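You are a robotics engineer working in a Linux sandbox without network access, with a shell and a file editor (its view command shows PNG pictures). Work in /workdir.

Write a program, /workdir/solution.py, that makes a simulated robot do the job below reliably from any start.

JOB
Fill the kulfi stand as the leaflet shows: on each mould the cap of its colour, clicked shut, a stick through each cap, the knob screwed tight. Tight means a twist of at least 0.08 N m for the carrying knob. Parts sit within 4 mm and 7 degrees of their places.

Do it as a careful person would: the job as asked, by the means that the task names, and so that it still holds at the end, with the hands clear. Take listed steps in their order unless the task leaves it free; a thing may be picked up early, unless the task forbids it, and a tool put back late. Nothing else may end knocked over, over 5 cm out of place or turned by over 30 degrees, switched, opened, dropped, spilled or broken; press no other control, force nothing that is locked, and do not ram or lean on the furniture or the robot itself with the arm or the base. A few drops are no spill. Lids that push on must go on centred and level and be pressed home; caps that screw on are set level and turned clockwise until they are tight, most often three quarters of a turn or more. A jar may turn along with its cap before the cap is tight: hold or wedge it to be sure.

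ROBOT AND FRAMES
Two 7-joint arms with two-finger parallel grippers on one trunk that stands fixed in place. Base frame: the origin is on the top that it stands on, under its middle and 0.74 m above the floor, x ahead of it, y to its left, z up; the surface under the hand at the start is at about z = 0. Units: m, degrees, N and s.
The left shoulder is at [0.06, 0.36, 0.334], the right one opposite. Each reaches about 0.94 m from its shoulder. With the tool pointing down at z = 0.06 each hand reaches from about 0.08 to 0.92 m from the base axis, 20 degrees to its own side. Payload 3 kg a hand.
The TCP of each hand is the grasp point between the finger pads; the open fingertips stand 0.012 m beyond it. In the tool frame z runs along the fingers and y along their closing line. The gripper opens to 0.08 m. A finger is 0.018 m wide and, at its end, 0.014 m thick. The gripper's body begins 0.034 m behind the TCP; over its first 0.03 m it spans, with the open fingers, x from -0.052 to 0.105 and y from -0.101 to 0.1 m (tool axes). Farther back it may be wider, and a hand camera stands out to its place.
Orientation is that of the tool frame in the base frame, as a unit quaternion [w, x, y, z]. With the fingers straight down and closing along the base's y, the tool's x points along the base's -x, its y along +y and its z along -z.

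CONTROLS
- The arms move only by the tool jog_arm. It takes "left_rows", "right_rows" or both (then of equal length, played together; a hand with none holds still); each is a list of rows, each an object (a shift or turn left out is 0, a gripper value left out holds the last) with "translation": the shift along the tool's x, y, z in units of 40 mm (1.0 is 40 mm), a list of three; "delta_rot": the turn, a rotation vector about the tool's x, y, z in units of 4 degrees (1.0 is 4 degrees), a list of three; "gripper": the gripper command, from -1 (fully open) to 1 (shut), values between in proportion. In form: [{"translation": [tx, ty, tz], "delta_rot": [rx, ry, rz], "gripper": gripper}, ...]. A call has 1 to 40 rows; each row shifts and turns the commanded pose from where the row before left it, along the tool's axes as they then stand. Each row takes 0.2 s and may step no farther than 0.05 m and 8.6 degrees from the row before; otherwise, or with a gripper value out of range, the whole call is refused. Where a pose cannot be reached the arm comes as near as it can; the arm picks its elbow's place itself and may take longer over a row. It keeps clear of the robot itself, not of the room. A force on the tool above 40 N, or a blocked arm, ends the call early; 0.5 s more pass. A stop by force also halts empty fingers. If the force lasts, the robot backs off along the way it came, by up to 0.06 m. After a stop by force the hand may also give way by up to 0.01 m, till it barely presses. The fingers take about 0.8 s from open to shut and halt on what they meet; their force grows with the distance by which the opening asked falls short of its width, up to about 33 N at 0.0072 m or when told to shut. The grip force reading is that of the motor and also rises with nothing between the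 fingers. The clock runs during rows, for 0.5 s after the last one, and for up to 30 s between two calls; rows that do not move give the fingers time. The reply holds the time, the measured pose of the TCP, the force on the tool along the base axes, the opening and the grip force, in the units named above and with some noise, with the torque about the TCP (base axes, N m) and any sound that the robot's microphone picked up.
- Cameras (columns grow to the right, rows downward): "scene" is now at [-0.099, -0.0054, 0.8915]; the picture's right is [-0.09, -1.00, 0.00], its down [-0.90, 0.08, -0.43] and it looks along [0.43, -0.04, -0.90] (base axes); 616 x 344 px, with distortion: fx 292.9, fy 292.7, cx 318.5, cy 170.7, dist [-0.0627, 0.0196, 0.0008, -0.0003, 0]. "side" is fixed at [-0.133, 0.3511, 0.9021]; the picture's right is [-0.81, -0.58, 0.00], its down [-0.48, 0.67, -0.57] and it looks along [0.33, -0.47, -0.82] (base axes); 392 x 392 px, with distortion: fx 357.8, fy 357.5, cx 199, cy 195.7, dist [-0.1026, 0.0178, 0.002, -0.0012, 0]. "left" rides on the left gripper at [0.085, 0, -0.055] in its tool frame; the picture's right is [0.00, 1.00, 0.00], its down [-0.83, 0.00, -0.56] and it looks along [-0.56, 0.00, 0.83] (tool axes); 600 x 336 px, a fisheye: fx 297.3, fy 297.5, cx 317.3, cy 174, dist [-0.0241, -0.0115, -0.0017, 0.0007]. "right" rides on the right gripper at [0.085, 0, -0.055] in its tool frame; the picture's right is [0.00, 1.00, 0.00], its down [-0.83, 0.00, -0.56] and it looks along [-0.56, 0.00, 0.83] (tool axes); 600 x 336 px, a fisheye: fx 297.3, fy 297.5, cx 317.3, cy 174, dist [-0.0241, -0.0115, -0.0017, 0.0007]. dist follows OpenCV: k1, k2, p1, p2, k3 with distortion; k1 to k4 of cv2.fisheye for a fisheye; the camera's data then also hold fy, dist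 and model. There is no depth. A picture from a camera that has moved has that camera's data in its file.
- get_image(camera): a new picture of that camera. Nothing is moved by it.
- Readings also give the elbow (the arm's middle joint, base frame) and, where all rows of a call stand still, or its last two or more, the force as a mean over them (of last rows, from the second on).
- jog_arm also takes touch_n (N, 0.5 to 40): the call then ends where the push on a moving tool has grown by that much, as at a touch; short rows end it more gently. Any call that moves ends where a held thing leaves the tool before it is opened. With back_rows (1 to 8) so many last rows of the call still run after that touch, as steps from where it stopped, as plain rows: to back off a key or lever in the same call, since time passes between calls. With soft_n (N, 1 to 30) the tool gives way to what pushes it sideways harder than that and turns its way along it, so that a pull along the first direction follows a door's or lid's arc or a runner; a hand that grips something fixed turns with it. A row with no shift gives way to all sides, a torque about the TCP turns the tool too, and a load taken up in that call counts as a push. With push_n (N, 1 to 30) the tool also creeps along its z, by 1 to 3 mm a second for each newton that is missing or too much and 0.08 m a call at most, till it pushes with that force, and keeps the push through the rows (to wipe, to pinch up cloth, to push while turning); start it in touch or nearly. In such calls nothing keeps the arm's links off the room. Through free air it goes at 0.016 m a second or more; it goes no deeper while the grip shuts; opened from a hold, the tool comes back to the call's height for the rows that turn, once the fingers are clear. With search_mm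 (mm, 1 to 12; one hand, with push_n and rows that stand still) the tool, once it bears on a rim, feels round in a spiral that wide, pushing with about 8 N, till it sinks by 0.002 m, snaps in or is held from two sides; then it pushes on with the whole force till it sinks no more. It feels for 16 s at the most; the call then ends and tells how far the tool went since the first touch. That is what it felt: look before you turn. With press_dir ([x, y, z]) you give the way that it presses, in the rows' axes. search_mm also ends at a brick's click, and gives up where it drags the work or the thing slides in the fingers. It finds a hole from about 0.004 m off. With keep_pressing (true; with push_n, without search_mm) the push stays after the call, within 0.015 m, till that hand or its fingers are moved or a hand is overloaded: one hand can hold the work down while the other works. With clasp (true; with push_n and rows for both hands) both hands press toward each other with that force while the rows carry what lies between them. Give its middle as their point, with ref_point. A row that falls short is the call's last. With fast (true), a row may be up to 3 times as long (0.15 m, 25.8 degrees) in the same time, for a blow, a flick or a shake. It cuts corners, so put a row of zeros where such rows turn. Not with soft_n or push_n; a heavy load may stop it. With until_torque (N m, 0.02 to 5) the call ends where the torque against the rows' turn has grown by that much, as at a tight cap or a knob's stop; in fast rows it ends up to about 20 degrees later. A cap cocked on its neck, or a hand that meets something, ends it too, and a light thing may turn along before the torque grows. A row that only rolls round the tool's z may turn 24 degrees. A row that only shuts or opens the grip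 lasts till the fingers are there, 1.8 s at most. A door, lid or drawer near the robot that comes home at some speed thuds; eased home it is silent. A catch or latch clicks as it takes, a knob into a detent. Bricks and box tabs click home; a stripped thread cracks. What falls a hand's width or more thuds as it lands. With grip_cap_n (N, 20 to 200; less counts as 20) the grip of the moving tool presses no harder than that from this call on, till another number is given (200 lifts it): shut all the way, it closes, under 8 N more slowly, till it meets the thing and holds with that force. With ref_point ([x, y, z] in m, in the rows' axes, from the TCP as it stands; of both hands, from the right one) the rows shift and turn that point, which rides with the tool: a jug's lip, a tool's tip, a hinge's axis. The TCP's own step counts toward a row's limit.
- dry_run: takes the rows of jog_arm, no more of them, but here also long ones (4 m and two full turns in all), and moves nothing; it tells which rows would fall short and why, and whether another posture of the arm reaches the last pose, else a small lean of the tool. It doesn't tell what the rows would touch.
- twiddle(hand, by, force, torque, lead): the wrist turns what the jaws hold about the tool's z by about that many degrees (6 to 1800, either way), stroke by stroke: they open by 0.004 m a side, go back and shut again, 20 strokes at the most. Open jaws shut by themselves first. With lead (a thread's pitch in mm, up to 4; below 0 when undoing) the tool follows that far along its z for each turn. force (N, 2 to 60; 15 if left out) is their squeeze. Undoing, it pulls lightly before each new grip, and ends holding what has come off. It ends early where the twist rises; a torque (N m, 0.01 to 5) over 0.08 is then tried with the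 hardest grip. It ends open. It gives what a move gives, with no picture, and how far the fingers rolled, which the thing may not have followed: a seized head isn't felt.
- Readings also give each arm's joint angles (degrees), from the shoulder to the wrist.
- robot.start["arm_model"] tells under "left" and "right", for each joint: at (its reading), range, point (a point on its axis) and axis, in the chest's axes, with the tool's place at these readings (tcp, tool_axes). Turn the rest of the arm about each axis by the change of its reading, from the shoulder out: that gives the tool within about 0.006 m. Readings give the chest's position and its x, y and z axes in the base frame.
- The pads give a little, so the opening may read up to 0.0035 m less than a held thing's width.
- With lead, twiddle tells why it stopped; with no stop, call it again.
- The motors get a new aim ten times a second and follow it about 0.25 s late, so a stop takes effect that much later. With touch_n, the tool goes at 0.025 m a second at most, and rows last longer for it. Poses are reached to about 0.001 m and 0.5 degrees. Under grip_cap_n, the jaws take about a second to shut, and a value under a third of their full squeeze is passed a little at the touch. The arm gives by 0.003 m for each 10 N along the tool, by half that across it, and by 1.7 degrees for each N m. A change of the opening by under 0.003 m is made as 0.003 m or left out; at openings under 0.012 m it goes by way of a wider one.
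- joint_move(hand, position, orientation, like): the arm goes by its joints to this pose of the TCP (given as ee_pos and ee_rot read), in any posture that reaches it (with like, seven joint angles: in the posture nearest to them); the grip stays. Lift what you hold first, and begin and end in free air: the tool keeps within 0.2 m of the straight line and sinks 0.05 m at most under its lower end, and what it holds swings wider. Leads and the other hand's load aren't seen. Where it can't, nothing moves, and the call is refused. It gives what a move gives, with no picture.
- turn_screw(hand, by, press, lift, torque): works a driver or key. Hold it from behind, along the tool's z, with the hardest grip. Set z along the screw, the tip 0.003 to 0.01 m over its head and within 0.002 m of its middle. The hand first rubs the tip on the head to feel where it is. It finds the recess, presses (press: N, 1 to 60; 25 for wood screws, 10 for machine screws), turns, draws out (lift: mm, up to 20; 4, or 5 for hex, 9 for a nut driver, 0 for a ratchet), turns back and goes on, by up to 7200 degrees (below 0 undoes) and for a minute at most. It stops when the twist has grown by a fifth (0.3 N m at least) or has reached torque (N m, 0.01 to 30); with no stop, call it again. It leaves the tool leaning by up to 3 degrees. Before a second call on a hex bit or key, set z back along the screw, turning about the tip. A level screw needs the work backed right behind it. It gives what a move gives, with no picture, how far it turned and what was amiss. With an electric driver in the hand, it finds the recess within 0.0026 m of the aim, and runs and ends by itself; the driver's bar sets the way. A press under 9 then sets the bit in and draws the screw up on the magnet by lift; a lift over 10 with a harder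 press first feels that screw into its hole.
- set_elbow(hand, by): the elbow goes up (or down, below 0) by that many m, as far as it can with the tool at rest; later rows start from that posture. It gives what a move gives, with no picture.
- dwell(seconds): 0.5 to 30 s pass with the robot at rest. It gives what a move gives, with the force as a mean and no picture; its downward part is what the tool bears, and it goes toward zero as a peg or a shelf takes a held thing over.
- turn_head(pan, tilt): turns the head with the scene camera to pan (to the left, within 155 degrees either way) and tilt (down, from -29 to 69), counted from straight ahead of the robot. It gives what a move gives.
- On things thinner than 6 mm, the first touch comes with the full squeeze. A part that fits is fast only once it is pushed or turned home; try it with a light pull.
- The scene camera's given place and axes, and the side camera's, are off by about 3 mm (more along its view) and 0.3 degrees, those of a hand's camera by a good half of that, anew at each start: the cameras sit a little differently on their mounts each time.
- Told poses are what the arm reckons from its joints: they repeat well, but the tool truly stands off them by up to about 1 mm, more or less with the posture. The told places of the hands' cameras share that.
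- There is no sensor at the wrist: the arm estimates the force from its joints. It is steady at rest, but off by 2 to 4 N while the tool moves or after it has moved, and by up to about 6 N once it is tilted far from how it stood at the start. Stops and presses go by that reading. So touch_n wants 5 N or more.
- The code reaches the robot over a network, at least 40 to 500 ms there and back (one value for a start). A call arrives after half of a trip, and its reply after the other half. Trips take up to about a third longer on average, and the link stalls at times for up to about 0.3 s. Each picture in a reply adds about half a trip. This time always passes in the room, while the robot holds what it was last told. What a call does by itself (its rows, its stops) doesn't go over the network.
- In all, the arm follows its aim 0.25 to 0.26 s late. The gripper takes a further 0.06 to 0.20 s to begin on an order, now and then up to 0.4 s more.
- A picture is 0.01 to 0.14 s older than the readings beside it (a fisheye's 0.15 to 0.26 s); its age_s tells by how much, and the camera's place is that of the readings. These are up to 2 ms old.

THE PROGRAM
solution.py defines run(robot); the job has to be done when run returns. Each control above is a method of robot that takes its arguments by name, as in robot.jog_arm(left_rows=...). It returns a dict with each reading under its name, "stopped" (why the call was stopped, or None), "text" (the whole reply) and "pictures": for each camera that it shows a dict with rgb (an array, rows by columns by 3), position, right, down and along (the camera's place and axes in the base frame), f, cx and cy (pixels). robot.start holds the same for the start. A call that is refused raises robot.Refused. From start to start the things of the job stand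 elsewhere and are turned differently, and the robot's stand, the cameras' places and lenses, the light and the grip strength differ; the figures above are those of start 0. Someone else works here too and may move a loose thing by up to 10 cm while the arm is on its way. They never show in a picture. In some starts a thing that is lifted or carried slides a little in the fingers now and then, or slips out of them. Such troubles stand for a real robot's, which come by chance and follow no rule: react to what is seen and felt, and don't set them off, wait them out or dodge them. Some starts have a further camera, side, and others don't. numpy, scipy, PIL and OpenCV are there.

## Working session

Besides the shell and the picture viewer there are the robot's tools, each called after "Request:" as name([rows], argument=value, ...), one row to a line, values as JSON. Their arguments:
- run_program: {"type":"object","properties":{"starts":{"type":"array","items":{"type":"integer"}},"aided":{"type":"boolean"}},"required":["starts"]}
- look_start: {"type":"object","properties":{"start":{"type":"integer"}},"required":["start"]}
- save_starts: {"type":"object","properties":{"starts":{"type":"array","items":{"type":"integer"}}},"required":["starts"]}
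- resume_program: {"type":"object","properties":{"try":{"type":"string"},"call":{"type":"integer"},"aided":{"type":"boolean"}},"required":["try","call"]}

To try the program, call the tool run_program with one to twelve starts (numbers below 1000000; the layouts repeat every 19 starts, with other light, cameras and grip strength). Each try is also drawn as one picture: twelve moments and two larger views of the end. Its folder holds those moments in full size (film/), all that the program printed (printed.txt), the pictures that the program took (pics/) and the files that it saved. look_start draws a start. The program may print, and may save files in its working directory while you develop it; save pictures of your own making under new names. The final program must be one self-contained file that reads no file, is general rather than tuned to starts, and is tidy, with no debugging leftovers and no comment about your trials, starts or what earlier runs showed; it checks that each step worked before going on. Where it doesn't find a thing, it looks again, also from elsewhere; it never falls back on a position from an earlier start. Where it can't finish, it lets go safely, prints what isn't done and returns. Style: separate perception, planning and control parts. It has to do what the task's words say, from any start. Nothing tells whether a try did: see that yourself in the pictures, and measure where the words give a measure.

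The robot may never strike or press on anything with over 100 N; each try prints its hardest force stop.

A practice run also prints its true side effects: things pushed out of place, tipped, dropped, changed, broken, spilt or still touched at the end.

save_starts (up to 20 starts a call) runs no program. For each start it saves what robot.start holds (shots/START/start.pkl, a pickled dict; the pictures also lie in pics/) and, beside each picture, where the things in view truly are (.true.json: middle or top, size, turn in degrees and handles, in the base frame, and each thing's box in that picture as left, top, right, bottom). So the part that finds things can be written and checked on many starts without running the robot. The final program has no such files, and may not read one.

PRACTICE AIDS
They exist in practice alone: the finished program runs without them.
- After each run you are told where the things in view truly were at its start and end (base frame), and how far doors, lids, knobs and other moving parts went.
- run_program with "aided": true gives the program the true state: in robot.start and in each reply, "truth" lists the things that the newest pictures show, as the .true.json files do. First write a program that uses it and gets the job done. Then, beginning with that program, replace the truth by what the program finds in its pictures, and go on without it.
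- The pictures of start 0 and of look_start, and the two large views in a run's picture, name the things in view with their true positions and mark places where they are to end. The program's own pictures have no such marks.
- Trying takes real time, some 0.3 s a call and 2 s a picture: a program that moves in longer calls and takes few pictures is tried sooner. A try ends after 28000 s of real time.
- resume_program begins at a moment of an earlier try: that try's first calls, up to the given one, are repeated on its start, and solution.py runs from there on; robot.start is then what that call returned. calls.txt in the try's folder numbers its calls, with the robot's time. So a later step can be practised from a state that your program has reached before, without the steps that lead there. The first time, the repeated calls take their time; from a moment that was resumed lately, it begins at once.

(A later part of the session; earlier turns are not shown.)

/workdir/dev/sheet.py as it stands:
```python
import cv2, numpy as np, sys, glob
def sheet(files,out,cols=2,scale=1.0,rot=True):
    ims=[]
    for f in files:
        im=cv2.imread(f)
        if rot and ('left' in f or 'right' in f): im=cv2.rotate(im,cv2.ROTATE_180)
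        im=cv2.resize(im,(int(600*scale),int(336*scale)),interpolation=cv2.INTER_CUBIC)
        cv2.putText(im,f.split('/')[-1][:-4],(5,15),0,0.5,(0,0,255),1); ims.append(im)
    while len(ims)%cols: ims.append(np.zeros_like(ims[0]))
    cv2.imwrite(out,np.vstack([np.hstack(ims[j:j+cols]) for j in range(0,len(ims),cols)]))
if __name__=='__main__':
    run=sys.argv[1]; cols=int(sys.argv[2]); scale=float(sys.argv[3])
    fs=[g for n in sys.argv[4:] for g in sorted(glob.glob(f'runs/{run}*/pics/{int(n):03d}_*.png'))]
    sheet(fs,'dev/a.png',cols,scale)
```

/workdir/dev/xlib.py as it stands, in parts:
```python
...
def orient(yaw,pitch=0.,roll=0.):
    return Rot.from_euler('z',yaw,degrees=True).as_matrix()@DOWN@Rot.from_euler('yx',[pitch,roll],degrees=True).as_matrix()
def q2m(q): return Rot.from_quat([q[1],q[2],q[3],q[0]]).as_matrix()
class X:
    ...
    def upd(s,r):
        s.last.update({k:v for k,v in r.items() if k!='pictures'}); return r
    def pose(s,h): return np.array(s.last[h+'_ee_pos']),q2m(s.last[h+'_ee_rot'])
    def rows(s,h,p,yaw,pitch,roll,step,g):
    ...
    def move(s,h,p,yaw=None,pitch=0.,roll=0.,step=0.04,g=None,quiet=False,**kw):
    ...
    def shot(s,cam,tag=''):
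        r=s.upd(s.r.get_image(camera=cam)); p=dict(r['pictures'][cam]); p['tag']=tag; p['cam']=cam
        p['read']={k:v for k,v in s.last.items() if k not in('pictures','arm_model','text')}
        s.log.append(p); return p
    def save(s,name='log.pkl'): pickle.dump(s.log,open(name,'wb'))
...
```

View /workdir/dev/a.png

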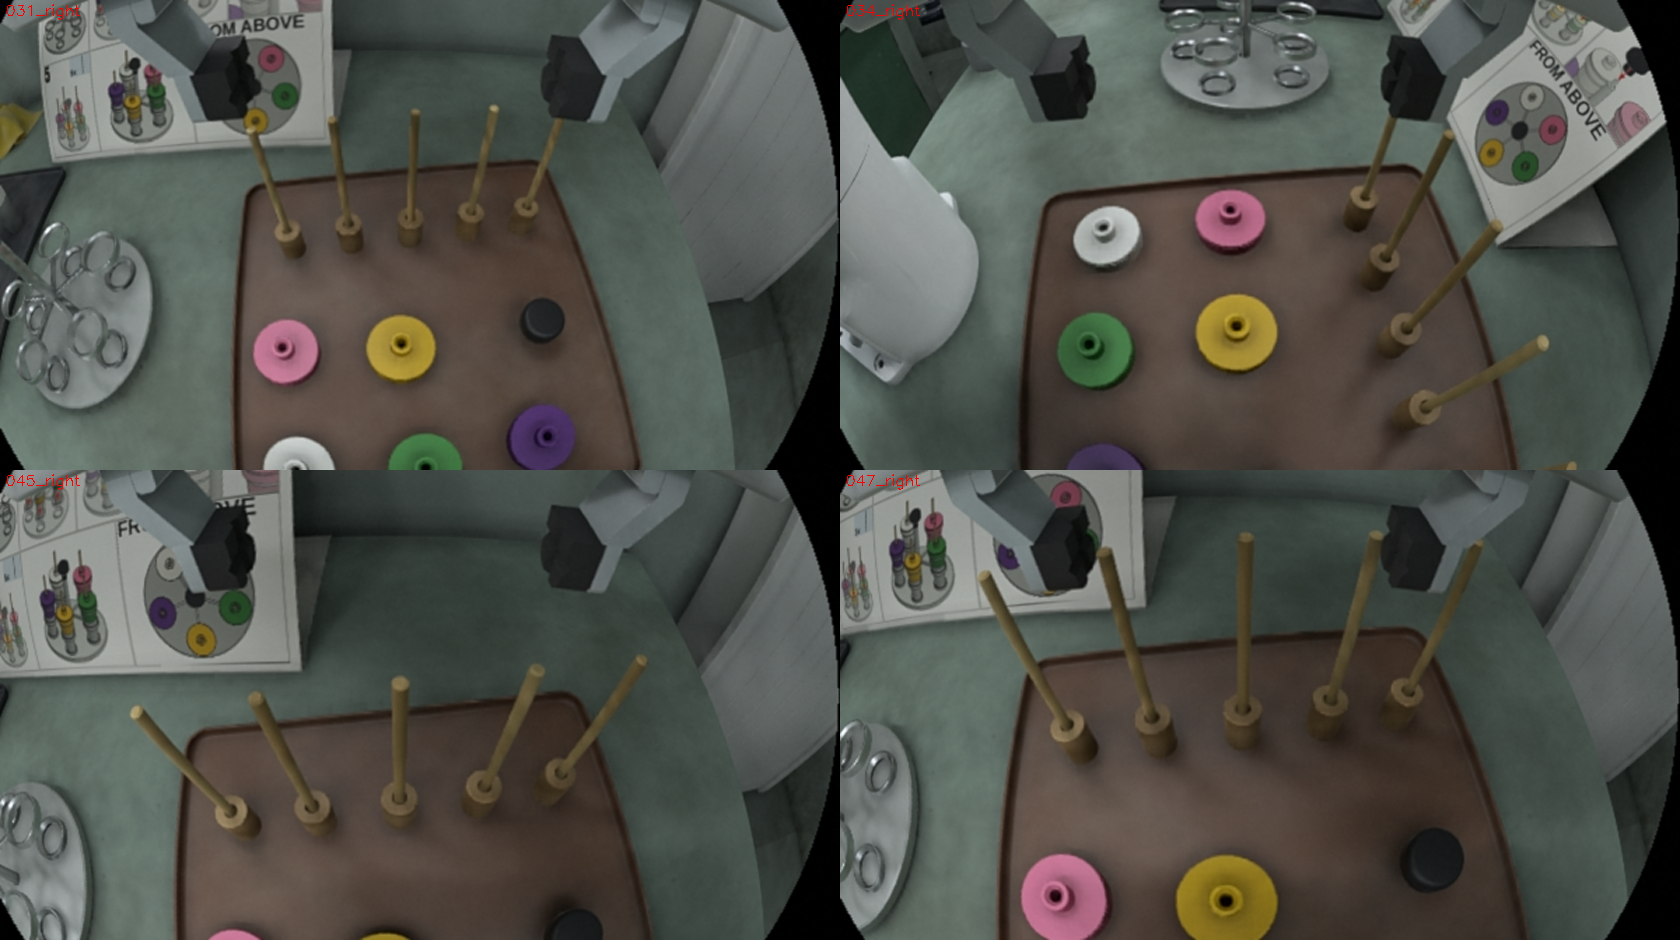

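```bash
cd /workdir; cat > dev/kin.py <<'E'
import numpy as np, pickle
from scipy.spatial.transform import Rotation as Rot
class Kin:
    def __init__(s,m,chest):
        s.at=np.array(m['at']); s.rng=np.array(m['range']); s.pt=np.array(m['point'])+chest; s.ax=np.array(m['axis']); s.ax/=np.linalg.norm(s.ax,axis=1)[:,None]
        s.tcp=np.array(m['tcp'])+chest; s.R=np.array(m['tool_axes']).T
    def fk(s,q,full=False):
        R=np.eye(3); t=np.zeros(3); pts=[]; axs=[]
        for i in range(7):
            pts.append(R@s.pt[i]+t); axs.append(R@s.ax[i])
            Ri=Rot.from_rotvec(s.ax[i]*np.radians(q[i]-s.at[i])).as_matrix()
            t=t+R@(s.pt[i]-Ri@s.pt[i]); R=R@Ri
        p=R@s.tcp+t
        if full: return p,R@s.R,np.array(pts),np.array(axs)
        return p,R@s.R
E
python3 - <<'E'
import sys; sys.path.insert(0,'dev')
from kin import *; from xlib import *
d=pickle.load(open('shots/0/start.pkl','rb'))
K={h:Kin(d['arm_model'][h],np.array(d['chest position'])) for h in('left','right')}
for p in pickle.load(open('runs/003_start0/log.pkl','rb'))[::3]:
    r=p['read']
    for h in K:
        pp,R=K[h].fk(r[h+'_joint angles']); print(h,(pp-r[h+'_ee_pos'])*1000,np.degrees(Rot.from_matrix(R@q2m(r[h+'_ee_rot']).T).as_rotvec()).round(2))
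for h in K:
    p,R,pts,axs=K[h].fk(np.zeros(7),True); print(h,p,R,pts,axs,sep='\n')
E
```

```text
left [0.1457 0.5312 0.3706] [-0.06 -0.02 -0.01]
right [-0.3275 -0.4563 -0.1585] [-0.05 -0.06 -0.08]
left [0.799  0.4362 0.2459] [ 0.03 -0.03  0.08]
right [-0.2432  0.4573 -0.2575] [-0.03  0.05  0.05]
left [0.4615 0.3646 0.1297] [0.03 0.06 0.04]
right [0.3203 0.4182 0.5495] [-0.03 -0.16  0.05]
left [-0.1037  0.2134 -0.078 ] [ 0.02 -0.07  0.02]
right [-0.2432  0.5573 -0.2575] [-0.03  0.05  0.05]
left [0.1511 0.1932 0.2327] [-0.01  0.02 -0.04]
right [0.1941 0.2383 0.5271] [ 0.03 -0.14 -0.04]
left [0.1511 0.2932 0.2327] [-0.01  0.02 -0.04]
right [-0.031   0.1692 -0.033 ] [-0.07 -0.    0.03]
left [0.1511 0.1932 0.2327] [-0.01  0.02 -0.04]
right [-0.0538  0.3682  0.4088] [-0.02 -0.01 -0.01]
left
[-0.0281  0.3601  1.2411]
[[ 1.     -0.0003 -0.    ]
 [ 0.0002  1.     -0.    ]
 [ 0.      0.      1.    ]]
[[ 0.0599  0.3601  0.3341]
 [ 0.0599  0.3601  0.3341]
 [ 0.0599  0.3601  0.6501]
 [ 0.1424  0.3601  0.6501]
 [ 0.0599  0.3601  1.0341]
 [ 0.0599  0.3601  1.0341]
 [-0.0281  0.3601  1.1411]]
[[ 0.      0.     -1.    ]
 [-0.      1.      0.    ]
 [ 0.0001 -0.     -1.    ]
 [-0.0001  1.     -0.    ]
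 [-0.     -0.0001 -1.    ]
 [-0.0002  1.      0.    ]
 [ 0.      0.     -1.    ]]
right
[-0.0282 -0.3599  1.2412]
[[ 1.     -0.0001 -0.0002]
 [ 0.0001  1.      0.    ]
 [ 0.0002  0.      1.    ]]
[[ 0.0599 -0.3599  0.3341]
 [ 0.0599 -0.3599  0.3341]
 [ 0.0599 -0.3599  0.6501]
 [ 0.1424 -0.3599  0.6502]
 [ 0.0599 -0.3599  1.0342]
 [ 0.0599 -0.3599  1.0342]
 [-0.0282 -0.3599  1.1412]]
[[ 0.      0.      1.    ]
 [-0.0001  1.      0.    ]
 [-0.0001  0.      1.    ]
 [ 0.      1.      0.    ]
 [-0.0002 -0.0001  1.    ]
 [-0.      1.      0.    ]
 [-0.0002  0.      1.    ]]
```

```bash
cd /workdir; cat > dev/e2.py <<'E'
def run(robot):
    x=X(robot)
    x.move('right',[0.40,-0.33,0.2],0)
    x.move('right',[0.38,-0.33,0.10],0)
    def dry(h,way):
        p0,R0=x.pose(h); y0=x.yaw[h]; rows=[]
        for p,yaw in way:
            p=np.array(p); n=max(1,int(np.ceil(abs(yaw-y0)/80)))
            for i in range(1,n+1):
                pn=p0+(p-p0)/(n-i+1); yn=y0+(yaw-y0)/(n-i+1); Rn=orient(yn)
                rows.append({'translation':list(map(float,R0.T@(pn-p0)/0.04)),'delta_rot':list(map(float,np.degrees(Rot.from_matrix(R0.T@Rn).as_rotvec())/4))})
                p0,R0,y0=pn,Rn,yn
        t=time.time(); r=robot.dry_run(**{h+'_rows':rows}); print(way,round(time.time()-t,1),{k:v for k,v in r.items()}); 
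    for yaw in (0,-60,60,90,180):
        for p in ([0.30,-0.36],[0.27,-0.36],[0.245,-0.36],[0.23,-0.36]):
            dry('right',[([0.38,-0.36,0.07],yaw),(p+[0.06],yaw),(p+[0.017],yaw)])
E
cat dev/xlib.py dev/e2.py > solution.py
```

```text
(no output)
```

Request:
run_program(starts=[0])

```text
start 0: the program ran to its end; ended at 4 s after 22 calls; force stops 0; side effects: none; picture: runs/004_start0/film.png
truly, at the start (base frame, m): kulfi stand middle [0.342, -0.079, 0.074], turned -169.0 degrees; mango mould middle [0.303, 0.115, 0.048], turned -90.0 degrees; bamboo stick middle [0.426, -0.292, 0.074], turned -83.0 degrees; pista mould middle [0.443, 0.275, 0.048], turned -90.0 degrees; bamboo stick middle [0.432, -0.341, 0.074], turned -83.0 degrees; rose mould middle [0.378, 0.185, 0.048], turned -90.0 degrees; bamboo stick middle [0.439, -0.391, 0.074], turned -83.0 degrees; malai mould middle [0.448, 0.115, 0.048], turned 121.0 degrees; bamboo stick middle [0.445, -0.441, 0.074], turned -83.0 degrees; jamun mould middle [0.164, 0.201, 0.044], turned 107.0 degrees; bamboo stick middle [0.451, -0.49, 0.074], turned -83.0 degrees; yellow mould cap middle [0.337, -0.384, 0.016], turned -83.0 degrees; green mould cap middle [0.248, -0.4, 0.016], turned -83.0 degrees; pink mould cap middle [0.331, -0.299, 0.016], turned -83.0 degrees; white mould cap middle [0.243, -0.315, 0.016], turned -83.0 degrees; purple mould cap middle [0.264, -0.483, 0.016], turned -83.0 degrees
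truly, at the end (base frame, m): kulfi stand middle [0.342, -0.079, 0.074], turned -169.0 degrees; mango mould middle [0.303, 0.115, 0.048], turned -90.0 degrees; bamboo stick middle [0.426, -0.292, 0.074], turned -83.0 degrees; pista mould middle [0.443, 0.275, 0.048], turned -90.0 degrees; bamboo stick middle [0.432, -0.341, 0.074], turned -83.0 degrees; rose mould middle [0.378, 0.185, 0.048], turned -90.0 degrees; bamboo stick middle [0.439, -0.391, 0.074], turned -83.0 degrees; malai mould middle [0.448, 0.115, 0.048], turned 121.0 degrees; bamboo stick middle [0.445, -0.441, 0.074], turned -83.0 degrees; jamun mould middle [0.164, 0.201, 0.044], turned 107.0 degrees; bamboo stick middle [0.451, -0.49, 0.074], turned -83.0 degrees; yellow mould cap middle [0.337, -0.384, 0.016], turned -83.0 degrees; green mould cap middle [0.248, -0.4, 0.016], turned -83.0 degrees; pink mould cap middle [0.331, -0.299, 0.016], turned -83.0 degrees; white mould cap middle [0.243, -0.315, 0.016], turned -83.0 degrees; purple mould cap middle [0.264, -0.483, 0.016], turned -83.0 degrees
0.3 {'stopped': None, 'text': 'right hand would fall short: row 3, 4 (row 3: joint 4 at its end (1 is at the shoulder); short by 0.071 m and 0.0 degrees; no clear posture reaches the last pose from here; it does with the tool turned by [0.0, 30.0, 0.0] degrees about the base axes)', 'right hand would fall short': 'row 3, 4 (row 3: joint 4 at its end (1 is at the shoulder); short by 0.071 m and 0.0 degrees; no clear posture reaches the last pose from here; it does with the tool turned by [0.0, 30.0, 0.0] degrees about the base axes)', 'pictures': {}}
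[([0.38, -0.36, 0.07], 180), ([0.3, -0.36, 0.06], 180), ([0.3, -0.36, 0.017], 180)] 0.4 {'stopped': None, 'text': 'right hand would fall short: row 4 (row 4: joint 4 at its end (1 is at the shoulder); short by 0.052 m and 0.0 degrees; another posture of the arm reaches the last pose)', 'right hand would fall short': 'row 4 (row 4: joint 4 at its end (1 is at the shoulder); short by 0.052 m and 0.0 degrees; another posture of the arm reaches the last pose)', 'pictures': {}}
[([0.38, -0.36, 0.07], 180), ([0.27, -0.36, 0.06], 180), ([0.27, -0.36, 0.017], 180)] 0.4 {'stopped': None, 'text': 'right hand would fall short: row 4, 5 (row 4: joint 4 at its end (1 is at the shoulder); short by 0.083 m and 0.0 degrees; another posture of the arm reaches the last pose)', 'right hand would fall short': 'row 4, 5 (row 4: joint 4 at its end (1 is at the shoulder); short by 0.083 m and 0.0 degrees; another posture of the arm reaches the last pose)', 'pictures': {}}
[([0.38, -0.36, 0.07], 180), ([0.245, -0.36, 0.06], 180), ([0.245, -0.36, 0.017], 180)] 0.4 {'stopped': None, 'text': 'right hand would fall short: row 4, 5 (row 4: joint 4, 7 at its end (1 is at the shoulder); short by 0.092 m and 0.0 degrees; another posture of the arm reaches the last pose)', 'right hand would fall short': 'row 4, 5 (row 4: joint 4, 7 at its end (1 is at the shoulder); short by 0.092 m and 0.0 degrees; another posture of the arm reaches the last pose)', 'pictures': {}}
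[([0.38, -0.36, 0.07], 180), ([0.23, -0.36, 0.06], 180), ([0.23, -0.36, 0.017], 180)] 0.4 {'stopped': None, 'text': 'right hand would fall short: row 4, 5 (row 4: joint 4 at its end (1 is at the shoulder); short by 0.123 m and 0.0 degrees; another posture of the arm reaches the last pose)', 'right hand would fall short': 'row 4, 5 (row 4: joint 4 at its end (1 is at the shoulder); short by 0.123 m and 0.0 degrees; another posture of the arm reaches the last pose)', 'pictures': {}}
```

```bash
cd /workdir; sed -e "s/{'stopped': None, 'text': //; s/, 'right hand would.*//; s/(1 is at the shoulder)//; s/\[(\[0.38, -0.36, 0.07\], [-0-9]*), //" runs/004_start0/printed.txt | cut -c1-300
python3 - <<'E'
import sys; sys.path.insert(0,'/workdir/dev')
import json,glob,numpy as np
for i in range(19):
    th={t['name']:t['centre'] for t in json.load(open(f'/workdir/shots/{i}/pics/000_scene.true.json'))['things']}
    s=f'{i:2d} '
    for n in ['white mould cap','green mould cap','purple mould cap','yellow mould cap','pink mould cap','jamun mould','mango mould','kulfi stand']:
        if n not in th: s+=' %s ? '%n[:5]; continue
        c=th[n]; s+=' %s R%.3f L%.3f'%(n[:5],np.hypot(c[0]-.06,c[1]+.36),np.hypot(c[0]-.06,c[1]-.36))
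    print(s)
E
```

```text
move right [ 0.4  -0.33  0.2 ] 0 0.0 t 1.4 err mm [-0.5  0.3  0.2] deg [-0.23  0.11  0.11] F [0.5, -0.1, 1.9] w 0.0799 q [0.4, -23.5, 5.5, 165.0, 3.2, 38.7, 2.8] None []
move right [ 0.38 -0.33  0.1 ] 0 0.0 t 2.6 err mm [ 0.4  0.5 -0.2] deg [ 0.23 -0.23  0.  ] F [-0.1, -2.4, 2.3] w 0.0799 q [0.1, -5.2, 6.1, 170.2, 2.9, 14.7, 3.2] None []
([0.3, -0.36, 0.06], 0), ([0.3, -0.36, 0.017], 0)] 0.2 'every row is in reach', 'every row is in reach': '', 'pictures': {}}
([0.27, -0.36, 0.06], 0), ([0.27, -0.36, 0.017], 0)] 0.2 'right hand would fall short: row 2 (row 2: joint 4 at its end ; short by 0.029 m and 0.0 degrees; no clear posture reaches the last pose from here; it does with the tool turned by [-11.0, 11.0, 0.0] degrees about the base axes)'
([0.245, -0.36, 0.06], 0), ([0.245, -0.36, 0.017], 0)] 0.2 'right hand would fall short: row 2, 3 (row 2: joint 4 at its end ; short by 0.055 m and 0.0 degrees; no clear posture reaches the last pose from here; it does with the tool turned by [-21.0, 21.0, 0.0] degrees about the base axes)'
([0.23, -0.36, 0.06], 0), ([0.23, -0.36, 0.017], 0)] 0.2 'right hand would fall short: row 2, 3 (row 2: joint 4 at its end ; short by 0.07 m and 0.0 degrees; no clear posture reaches the last pose from here; it does with the tool turned by [0.0, 30.0, 0.0] degrees about the base axes)'
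([0.3, -0.36, 0.06], -60), ([0.3, -0.36, 0.017], -60)] 0.2 'every row is in reach', 'every row is in reach': '', 'pictures': {}}
([0.27, -0.36, 0.06], -60), ([0.27, -0.36, 0.017], -60)] 0.2 'right hand would fall short: row 2 (row 2: joint 4 at its end ; short by 0.03 m and 0.0 degrees; another posture of the arm reaches the last pose)'
([0.245, -0.36, 0.06], -60), ([0.245, -0.36, 0.017], -60)] 0.2 'right hand would fall short: row 2, 3 (row 2: joint 4 at its end ; short by 0.055 m and 0.0 degrees; no clear posture reaches the last pose from here; it does with the tool turned by [-7.0, 13.0, 0.0] degrees about the base axes)'
([0.23, -0.36, 0.06], -60), ([0.23, -0.36, 0.017], -60)] 0.3 'right hand would fall short: row 2, 3 (row 2: joint 4 at its end ; short by 0.07 m and 0.0 degrees; no clear posture reaches the last pose from here; it does with the tool turned by [-15.0, 26.0, 0.0] degrees about the base axes)'
([0.3, -0.36, 0.06], 60), ([0.3, -0.36, 0.017], 60)] 0.3 'every row is in reach', 'every row is in reach': '', 'pictures': {}}
([0.27, -0.36, 0.06], 60), ([0.27, -0.36, 0.017], 60)] 0.2 'right hand would fall short: row 2 (row 2: joint 4 at its end ; short by 0.029 m and 0.0 degrees; another posture of the arm reaches the last pose)'
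([0.245, -0.36, 0.06], 60), ([0.245, -0.36, 0.017], 60)] 0.2 'right hand would fall short: row 2, 3 (row 2: joint 4 at its end ; short by 0.055 m and 0.0 degrees; no clear posture reaches the last pose from here; it does with the tool turned by [-13.0, 8.0, 0.0] degrees about the base axes)'
([0.23, -0.36, 0.06], 60), ([0.23, -0.36, 0.017], 60)] 0.2 'right hand would fall short: row 2, 3 (row 2: joint 4 at its end ; short by 0.07 m and 0.0 degrees; no clear posture reaches the last pose from here; it does with the tool turned by [-26.0, 15.0, 0.0] degrees about the base axes)'
([0.3, -0.36, 0.06], 90), ([0.3, -0.36, 0.017], 90)] 0.2 'every row is in reach', 'every row is in reach': '', 'pictures': {}}
([0.27, -0.36, 0.06], 90), ([0.27, -0.36, 0.017], 90)] 0.2 'right hand would fall short: row 3 (row 3: joint 4 at its end ; short by 0.03 m and 0.0 degrees; another posture of the arm reaches the last pose)'
([0.245, -0.36, 0.06], 90), ([0.245, -0.36, 0.017], 90)] 0.3 'right hand would fall short: row 3, 4 (row 3: joint 4 at its end ; short by 0.055 m and 0.0 degrees; no clear posture reaches the last pose from here; it does with the tool turned by [-21.0, 21.0, 0.0] degrees about the base axes)'
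([0.23, -0.36, 0.06], 90), ([0.23, -0.36, 0.017], 90)] 0.3 'right hand would fall short: row 3, 4 (row 3: joint 4 at its end ; short by 0.071 m and 0.0 degrees; no clear posture reaches the last pose from here; it does with the tool turned by [0.0, 30.0, 0.0] degrees about the base axes)'
([0.3, -0.36, 0.06], 180), ([0.3, -0.36, 0.017], 180)] 0.4 'right hand would fall short: row 4 (row 4: joint 4 at its end ; short by 0.052 m and 0.0 degrees; another posture of the arm reaches the last pose)'
([0.27, -0.36, 0.06], 180), ([0.27, -0.36, 0.017], 180)] 0.4 'right hand would fall short: row 4, 5 (row 4: joint 4 at its end ; short by 0.083 m and 0.0 degrees; another posture of the arm reaches the last pose)'
([0.245, -0.36, 0.06], 180), ([0.245, -0.36, 0.017], 180)] 0.4 'right hand would fall short: row 4, 5 (row 4: joint 4, 7 at its end ; short by 0.092 m and 0.0 degrees; another posture of the arm reaches the last pose)'
([0.23, -0.36, 0.06], 180), ([0.23, -0.36, 0.017], 180)] 0.4 'right hand would fall short: row 4, 5 (row 4: joint 4 at its end ; short by 0.123 m and 0.0 degrees; another posture of the arm reaches the last pose)'
 0  white R0.188 L0.699 green R0.192 L0.783 purpl R0.238 L0.867 yello R0.278 L0.794 pink  R0.278 L0.713 jamun R0.571 L0.190 mango R0.534 L0.345 kulfi R0.398 L0.522
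 1  white R0.270 L0.587 green R0.214 L0.664 purpl R0.194 L0.745 yello R0.298 L0.697 pink  R0.343 L0.628 jamun R0.616 L0.151 mango R0.624 L0.283 kulfi R0.497 L0.494
 2  white R0.217 L0.684 green R0.202 L0.764 purpl R0.229 L0.847 yello R0.291 L0.789 pink  R0.305 L0.712 jamun R0.669 L0.174 mango R0.521 L0.332 kulfi R0.408 L0.546
 3  white R0.235 L0.660 green R0.212 L0.740 purpl R0.231 L0.824 yello R0.303 L0.763 pink  R0.321 L0.687 jamun R0.653 L0.253 mango R0.547 L0.319 kulfi R0.456 L0.539
 4  white R0.275 L0.580 green R0.228 L0.660 purpl R0.216 L0.743 yello R0.314 L0.685 pink  R0.353 L0.610 jamun R0.776 L0.184 mango R0.617 L0.270 kulfi R0.534 L0.488
 5  white R0.253 L0.588 green R0.202 L0.667 purpl R0.191 L0.751 yello R0.288 L0.693 pink  R0.329 L0.619 jamun R0.812 L0.209 mango R0.617 L0.283 kulfi R0.526 L0.497
 6  white R0.218 L0.615 green R0.192 L0.699 purpl R0.209 L0.785 yello R0.281 L0.708 pink  R0.303 L0.626 jamun R0.758 L0.184 mango R0.624 L0.283 kulfi R0.498 L0.475
 7  white R0.328 L0.492 green R0.259 L0.569 purpl R0.211 L0.650 yello R0.330 L0.602 pink  R0.389 L0.531 jamun R0.859 L0.281 mango R0.719 L0.223 kulfi R0.543 L0.379
 8  white R0.220 L0.654 green R0.199 L0.735 purpl R0.222 L0.819 yello R0.290 L0.754 pink  R0.308 L0.675 jamun R0.578 L0.195 mango R0.579 L0.312 kulfi R0.457 L0.544
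 9  white R0.231 L0.589 green R0.189 L0.672 purpl R0.189 L0.757 yello R0.277 L0.685 pink  R0.311 L0.606 jamun R0.727 L0.182 mango R0.602 L0.289 kulfi R0.516 L0.504
10  white R0.314 L0.478 green R0.243 L0.558 purpl R0.192 L0.640 yello R0.312 L0.582 pink  R0.373 L0.509 jamun R0.801 L0.218 mango R0.702 L0.198 kulfi R0.545 L0.377
11  white R0.249 L0.579 green R0.200 L0.662 purpl R0.191 L0.745 yello R0.287 L0.682 pink  R0.326 L0.605 jamun R0.737 L0.186 mango R0.624 L0.283 kulfi R0.509 L0.471
12  white R0.283 L0.531 green R0.219 L0.610 purpl R0.183 L0.693 yello R0.297 L0.637 pink  R0.349 L0.564 jamun R0.873 L0.284 mango R0.671 L0.261 kulfi R0.508 L0.407
13  white R0.306 L0.546 green R0.250 L0.624 purpl R0.224 L0.707 yello R0.333 L0.654 pink  R0.379 L0.581 jamun R0.812 L0.266 mango R0.675 L0.249 kulfi R0.546 L0.455
14  white R0.184 L0.676 green R0.176 L0.759 purpl R0.214 L0.844 yello R0.264 L0.772 pink  R0.273 L0.691 jamun R0.651 L0.194 mango R0.536 L0.332 kulfi R0.384 L0.528
15  white R0.242 L0.653 green R0.212 L0.732 purpl R0.225 L0.815 yello R0.303 L0.761 pink  R0.326 L0.686 jamun R0.697 L0.181 mango R0.561 L0.304 kulfi R0.461 L0.540
16  white R0.316 L0.492 green R0.253 L0.574 purpl R0.217 L0.658 yello R0.331 L0.595 pink  R0.383 L0.519 jamun R0.815 L0.216 mango R0.706 L0.229 kulfi R0.564 L0.377
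17  white R0.244 L0.601 green R0.202 L0.681 purpl R0.200 L0.765 yello R0.290 L0.704 pink  R0.324 L0.627 jamun R0.735 L0.187 mango R0.626 L0.279 kulfi R0.464 L0.464
18  white R0.205 L0.683 green R0.185 L0.762 purpl R0.212 L0.845 yello R0.275 L0.788 pink  R0.291 L0.714 jamun R0.538 L0.194 mango R0.534 L0.345 kulfi R0.439 L0.563
```

```bash
cd /workdir; cat >> dev/kin.py <<'E'
    def jac(s,q):
        p,R,pts,axs=s.fk(q,True)
        return p,R,np.vstack([np.cross(axs,p-pts).T,axs.T])
    def ik(s,q,p,R,it=60,margin=0.,wrot=1.0):
        q=np.array(q,float); lo,hi=s.rng[:,0]+margin,s.rng[:,1]-margin
        for _ in range(it):
            pp,RR,J=s.jac(q); e=np.r_[p-pp,Rot.from_matrix(R@RR.T).as_rotvec()]
            if np.abs(e).max()<1e-4: return q,True
            free=np.ones(7,bool)
            for _ in range(3):
                Jf=J*free; dq=np.degrees(Jf.T@np.linalg.solve(Jf@Jf.T+1e-5*np.eye(6),e))
                bad=((q<=lo)&(dq<0))|((q>=hi)&(dq>0))
                if not bad.any(): break
                free&=~bad
            dq*=min(1,15/np.abs(dq).max()); q=np.clip(q+dq,lo,hi)
        return q,False
E
python3 - <<'E'
import sys,re; sys.path.insert(0,'dev')
from kin import *; from xlib import *
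d=pickle.load(open('shots/0/start.pkl','rb'))
K={h:Kin(d['arm_model'][h],np.array(d['chest position'])) for h in('left','right')}
q={h:np.array(d[h+'_joint angles']) for h in K}; P={h:np.array(d[h+'_ee_pos']) for h in K}; Y={h:0 for h in K}
for l in open('runs/003_start0/printed.txt'):
    m=re.match(r'move (\w+) \[(.*?)\] (\S+) .* q (\[.*?\])',l)
    if not m: continue
    h=m[1]; p=np.array(m[2].split(),float); y=float(m[3]); qt=np.array(eval(m[4])); qq=q[h]
    for t in np.linspace(0,1,30)[1:]: qq,ok=K[h].ik(qq,P[h]+(p-P[h])*t,orient(Y[h]+(y-Y[h])*t))
    print(h,p,y,ok,(qq-qt).round(1)); q[h]=qt; P[h]=p; Y[h]=y
E
```

```text
left [0.4  0.25 0.32] 0.0 True [ 0.6  0.3 -0.4 -0.3 -0.3  0.2  0.5]
left [0.4  0.25 0.32] 0.0 True [ 0.1 -0.1 -0.1  0.1  0.  -0.   0. ]
left [0.36 0.2  0.25] 0.0 True [ 0.2  0.1 -0.3 -0.   0.  -0.  -0.1]
left [ 0.362 -0.079  0.26 ] 0.0 True [ 0.8  0.2 -0.8  0.  -0.3 -0.3  0.2]
left [ 0.362 -0.079  0.19 ] 0.0 True [ 0.1 -0.   0.   0.1 -0.3 -0.1  0.2]
left [ 0.302 -0.079  0.19 ] 0.0 True [-0.1  0.3 -0.1 -0.5  0.2  0.4  0. ]
left [ 0.342 -0.039  0.19 ] -90.0 True [-0.1 -0.1  0.3  0.1 -0.2 -0.2  0.2]
left [ 0.382 -0.079  0.19 ] -180.0 True [ 0.1 -0.3 -0.2  0.4  0.3 -0.6  0. ]
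left [0.342 0.021 0.19 ] -90.0 True [-0.2  0.2  0.1 -0.3 -0.1  0.4 -0.5]
left [0.303 0.115 0.16 ] 0.0 True [-0.9 -0.1  1.  -0.1  0.3  0.2  0.3]
left [0.303 0.115 0.115] 0.0 True [ 0.3  0.  -0.1  0.2  0.7 -0.6 -0.6]
left [0.26  0.115 0.115] 0.0 True [-0.5  0.1  0.1 -0.4 -0.5  0.9 -0.1]
left [0.26  0.115 0.25 ] 0.0 True [-0.1 -0.4  0.3  0.4  0.3 -0.2  0.1]
left [0.35 0.35 0.3 ] 0.0 True [-0.2 -0.1  0.6  0.1  0.3  0.   0.1]
right [ 0.33 -0.38  0.25] 0.0 True [-0.  -0.2  0.   0.  -0.1  0.  -0.3]
right [ 0.337 -0.384  0.2  ] 90.0 True [-1.9  1.1  2.3  0.3  2.  -1.2 -1.2]
right [ 0.3   -0.384  0.2  ] 0.0 False [  7.7 -26.4  -8.6   0.3 -11.   25.4  46.6]
right [ 0.3   -0.384  0.08 ] 0.0 False [ 11.5  13.7 -33.8   0.3 -32.7 -17.2  50.3]
right [ 0.3  -0.47  0.07] 0.0 True [ -0.5  23.3 -35.6  -3.2 -28.9 -26.8  31.8]
right [ 0.3  -0.47  0.07] 0.0 True [ -1.7  16.8 -36.2  -3.1 -31.2 -20.6  31.6]
right [ 0.3  -0.47  0.2 ] 0.0 True [-18.2   2.2  -0.3  -1.1   0.3  -1.6  19.7]
right [ 0.44 -0.39  0.2 ] 0.0 True [ 0.2 -0.3 -0.3  0.1 -0.4  0.1  0.1]
right [ 0.4  -0.39  0.17] 0.0 True [ 0.3 -0.1 -0.1 -0.2  0.2  0.4 -0.1]
```

View /workdir/runs/003_start0/film.png

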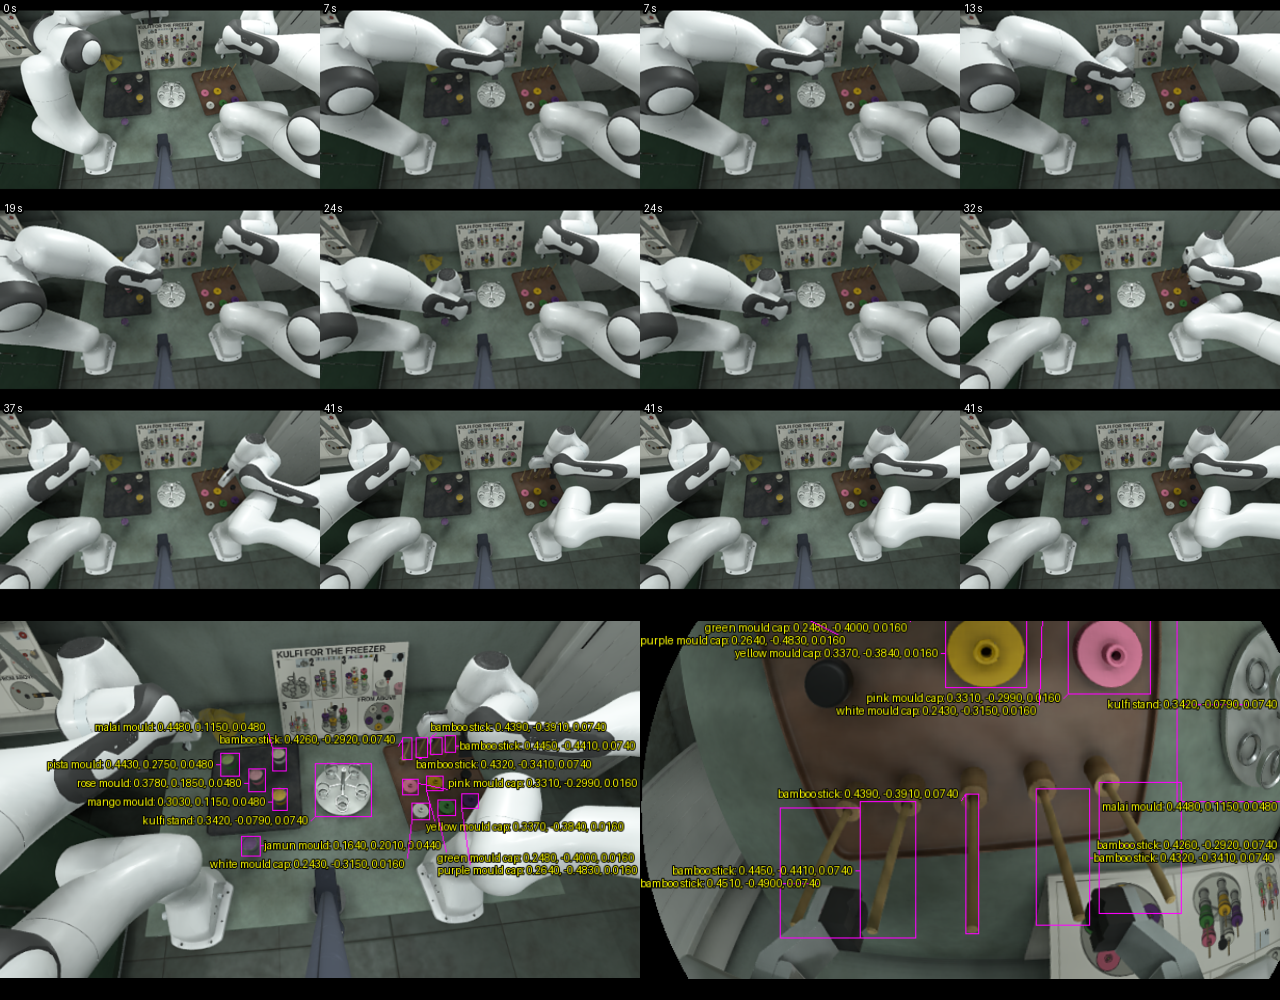

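```bash
cd /workdir; cat > dev/e3.py <<'E'
def m2q(R):
    q=Rot.from_matrix(R).as_quat(); return [float(q[3]),float(q[0]),float(q[1]),float(q[2])]
def run(robot):
    x=X(robot)
    K={h:Kin(robot.start['arm_model'][h],np.array(robot.start['chest position'])) for h in('left','right')}
    def jm(h,p,yaw,like):
        q,ok=K[h].ik(like,np.array(p),orient(yaw),margin=5); print('ik',q,ok)
        try:
            r=x.upd(robot.joint_move(hand=h,position=list(p),orientation=m2q(orient(yaw)),like=list(map(float,q)))); x.yaw[h]=yaw
            print('jm',r['time_s'],r[h+'_ee_pos'],r[h+'_joint angles'],r['stopped'],r['text'].split('\n')[0])
        except robot.Refused as e: print('refused',e)
    try:
        x.move('left',[0.45,0.2,0.3],0)
        x.move('right',[0.36,-0.56,0.25],90); x.shot('right','knob')
        x.move('right',[0.36,-0.50,0.12],90); x.shot('right','knob')
        x.move('right',[0.36,-0.54,0.075],90,pitch=-35); x.shot('right','knob side')
        x.move('right',[0.36,-0.50,0.075],90,pitch=-35); x.shot('right','knob side')
        x.move('right',[0.34,-0.42,0.085],90,pitch=-30); x.shot('right','cap side')
        x.move('right',[0.34,-0.42,0.2],90)
        x.move('right',[0.34,-0.2,0.2],90);x.shot('right','stand')
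        x.move('right',[0.342,-0.17,0.13],90,pitch=-30);x.shot('right','stand side')
        x.move('right',[0.342,-0.2,0.22],90)
        x.move('right',[0.342,-0.079,0.2],90);x.shot('right','stand')
        x.move('right',[0.342,-0.079,0.2],180);x.shot('right','stand')
        x.move('right',[0.342,-0.079,0.2],0);x.shot('right','stand')
        x.move('right',[0.40,-0.15,0.25],0)
        x.move('left',[0.40,0.12,0.25],-90,pitch=-35); x.shot('left','hand')
        x.move('right',[0.40,-0.15,0.25],90); x.shot('left','hand')
        x.move('left',[0.40,0.2,0.25],0)
        x.move('right',[0.40,-0.33,0.25],90)
        jm('right',[0.27,-0.36,0.2],180,[0,-20,10,150,-140,-20,0])
        x.shot('right','flip'); x.shot('scene')
        x.move('right',[0.248,-0.40,0.1],180); x.shot('right','flip')
        x.move('right',[0.248,-0.40,0.045],180); x.shot('right','flip'); x.shot('scene')
        x.move('right',[0.248,-0.40,0.17],180)
        x.move('right',[0.342,-0.15,0.2],180)
        x.move('right',[0.342,-0.15,0.2],90)
    finally:
        x.save()
E
cat dev/xlib.py dev/kin.py dev/e3.py > solution.py
```

```text
(no output)
```

Request:
run_program(starts=[0], aided=true)

```text
start 0: the program ran to its end; ended at 52 s after 41 calls; force stops 0; side effects: none; picture: runs/005_start0/film.png
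truly, at the start (base frame, m): kulfi stand middle [0.342, -0.079, 0.074], turned -169.0 degrees; mango mould middle [0.303, 0.115, 0.048], turned -90.0 degrees; bamboo stick middle [0.426, -0.292, 0.074], turned -83.0 degrees; pista mould middle [0.443, 0.275, 0.048], turned -90.0 degrees; bamboo stick middle [0.432, -0.341, 0.074], turned -83.0 degrees; rose mould middle [0.378, 0.185, 0.048], turned -90.0 degrees; bamboo stick middle [0.439, -0.391, 0.074], turned -83.0 degrees; malai mould middle [0.448, 0.115, 0.048], turned 121.0 degrees; bamboo stick middle [0.445, -0.441, 0.074], turned -83.0 degrees; jamun mould middle [0.164, 0.201, 0.044], turned 107.0 degrees; bamboo stick middle [0.451, -0.49, 0.074], turned -83.0 degrees; yellow mould cap middle [0.337, -0.384, 0.016], turned -83.0 degrees; green mould cap middle [0.248, -0.4, 0.016], turned -83.0 degrees; pink mould cap middle [0.331, -0.299, 0.016], turned -83.0 degrees; white mould cap middle [0.243, -0.315, 0.016], turned -83.0 degrees; purple mould cap middle [0.264, -0.483, 0.016], turned -83.0 degrees
truly, at the end (base frame, m): kulfi stand middle [0.342, -0.079, 0.074], turned -169.0 degrees; mango mould middle [0.303, 0.115, 0.048], turned -90.0 degrees; bamboo stick middle [0.427, -0.289, 0.074], turned -83.0 degrees; pista mould middle [0.443, 0.275, 0.048], turned -90.0 degrees; bamboo stick middle [0.433, -0.339, 0.074], turned -83.0 degrees; rose mould middle [0.378, 0.185, 0.048], turned -90.0 degrees; bamboo stick middle [0.44, -0.388, 0.074], turned -82.0 degrees; malai mould middle [0.448, 0.115, 0.048], turned 121.0 degrees; bamboo stick middle [0.447, -0.438, 0.074], turned -82.0 degrees; jamun mould middle [0.164, 0.201, 0.044], turned 107.0 degrees; bamboo stick middle [0.454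, -0.485, 0.074], turned -90.0 degrees; yellow mould cap middle [0.338, -0.382, 0.016], turned -83.0 degrees; green mould cap middle [0.249, -0.399, 0.016], turned -82.0 degrees; pink mould cap middle [0.332, -0.297, 0.016], turned -83.0 degrees; white mould cap middle [0.243, -0.314, 0.016], turned -82.0 degrees; purple mould cap middle [0.265, -0.482, 0.016], turned -83.0 degrees
6, -9.4, 44.3, -53.3] None []
move right [ 0.342 -0.079  0.2  ] 90 0.0 t 19.3 err mm [-0.8  1.3  0.1] deg [0.08 0.08 0.  ] F [-0.1, -2.8, 0.7] w 0.0799 q [49.7, -12.9, -4.9, 155.2, -1.5, 37.6, -43.8] None []
move right [ 0.342 -0.079  0.2  ] 180 0.0 t 22.4 err mm [-0.1 -0.1  0. ] deg [ 0.11 -0.23  0.23] F [-0.5, -1.4, 1.4] w 0.0799 q [59.4, -13.4, -15.3, 155.3, -5.8, 37.6, -131.1] None []
move right [ 0.342 -0.079  0.2  ] 0 0.0 t 27.7 err mm [ 0.  -0.1  0.1] deg [-0.34  0.11 -0.34] F [-1.9, -0.3, 1.2] w 0.0799 q [38.3, -12.8, 7.0, 155.0, 2.3, 38.1, 43.7] None []
move right [ 0.4  -0.15  0.25] 0 0.0 t 29.2 err mm [ 0.8 -0.5 -0.1] deg [ 0.34  0.11 -0.11] F [-0.1, -0.1, 0.7] w 0.0799 q [32.3, -18.9, -0.8, 152.2, 0.1, 46.7, 31.6] None []
move left [0.4  0.12 0.25] -90 -35 t 33.0 err mm [-0.4  0.3  0.3] deg [ 0.13 -0.36 -0.06] F [1.8, 1.5, -0.7] w 0.0799 q [70.6, -28.2, -43.7, 160.7, 26.9, 25.6, -85.4] None []
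move right [ 0.4  -0.15  0.25] 90 0.0 t 36.1 err mm [ 0.1 -0.3 -0.6] deg [-0.32  0.16  0.49] F [0.8, -1.3, 0.1] w 0.0799 q [46.4, -19.4, -15.0, 151.9, -6.9, 47.4, -53.6] None []
move left [0.4  0.2  0.25] 0 0.0 t 40.0 err mm [ 0.   0.2 -0.1] deg [-0.23  0.34  0.  ] F [-0.1, -0.4, -0.3] w 0.0799 q [16.1, -23.7, 9.3, 156.1, 5.5, 47.6, 20.9] None []
move right [ 0.4  -0.33  0.25] 90 0.0 t 41.8 err mm [-1.2  0.4 -0.9] deg [ 0.08 -0.24  0.32] F [0.1, 1.3, 0.5] w 0.0799 q [31.2, -34.3, -28.1, 161.6, -19.9, 50.7, -70.1] None []
ik [ -56.899   -12.808    48.6054  161.461  -159.      -28.      -27.6244] False
refused it found no way there; nothing moved
move right [ 0.248 -0.4    0.1  ] 180 0.0 t 43.9 err mm [79.9 37.6 78.2] deg [  0.24  -0.12 -47.18] F [0.2, 0.3, 1.5] w 0.0799 q [45.0, -57.8, -62.1, 173.9, -58.9, 60.7, -94.0] None []
move right [ 0.248 -0.4    0.045] 180 0.0 t 44.8 err mm [ 79.9  37.7 132.4] deg [  0.24  -0.12 -47.03] F [0.0, -0.8, 1.4] w 0.0799 q [45.7, -58.6, -63.0, 173.8, -59.8, 61.4, -93.6] None []
move right [ 0.248 -0.4    0.17 ] 180 0.0 t 45.9 err mm [79.8 37.8  7.3] deg [  0.24  -0.12 -47.03] F [0.1, -0.7, 1.9] w 0.0799 q [45.7, -58.5, -63.0, 173.8, -59.8, 61.4, -93.6] None []
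move right [ 0.342 -0.15   0.2  ] 180 0.0 t 48.4 err mm [ 0.7 -1.5  0.3] deg [ 0.11  0.23 -0.23] F [-2.2, -1.7, 0.0] w 0.0799 q [95.3, -43.0, -65.2, 159.5, -49.5, 54.2, -107.8] None []
move right [ 0.342 -0.15   0.2  ] 90 0.0 t 52.2 err mm [-0.4  0.8  1.1] deg [-0.08  0.08  0.  ] F [-0.8, -1.8, 0.2] w 0.0799 q [82.0, -30.8, -50.5, 161.3, -34.1, 44.9, -28.5] None []
```

```bash
cd /workdir; grep get_image runs/005_start0/calls.txt | tr '\n' ';'; ls runs/005_start0/pics/*.png | xargs -n1 basename | tr '\n' ' '; python3 - <<'E'
import sys,glob; sys.path.insert(0,'dev')
from sheet import sheet
fs=sorted(glob.glob('runs/005_start0/pics/*.png'))[4:]
sheet([fs[i] for i in (2,3,4,6,10,11)],'dev/a.png',2,1.4)
E
```

```text
3 5.4 s get_image;5 6.9 s get_image;7 8.7 s get_image;9 9.6 s get_image;11 10.9 s get_image;14 14.6 s get_image;16 16.1 s get_image;19 19.4 s get_image;21 22.5 s get_image;23 27.8 s get_image;26 33.1 s get_image;28 36.2 s get_image;31 41.9 s get_image;32 42.0 s get_image;34 44.0 s get_image;36 44.9 s get_image;37 45.0 s get_image;000_left.png 000_right.png 000_scene.png 000_side.png 004_right.png 006_right.png 008_right.png 010_right.png 013_right.png 016_right.png 019_right.png 022_right.png 025_right.png 028_right.png 032_left.png 034_left.png 039_right.png 040_scene.png 042_right.png 044_right.png 045_scene.png 
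```

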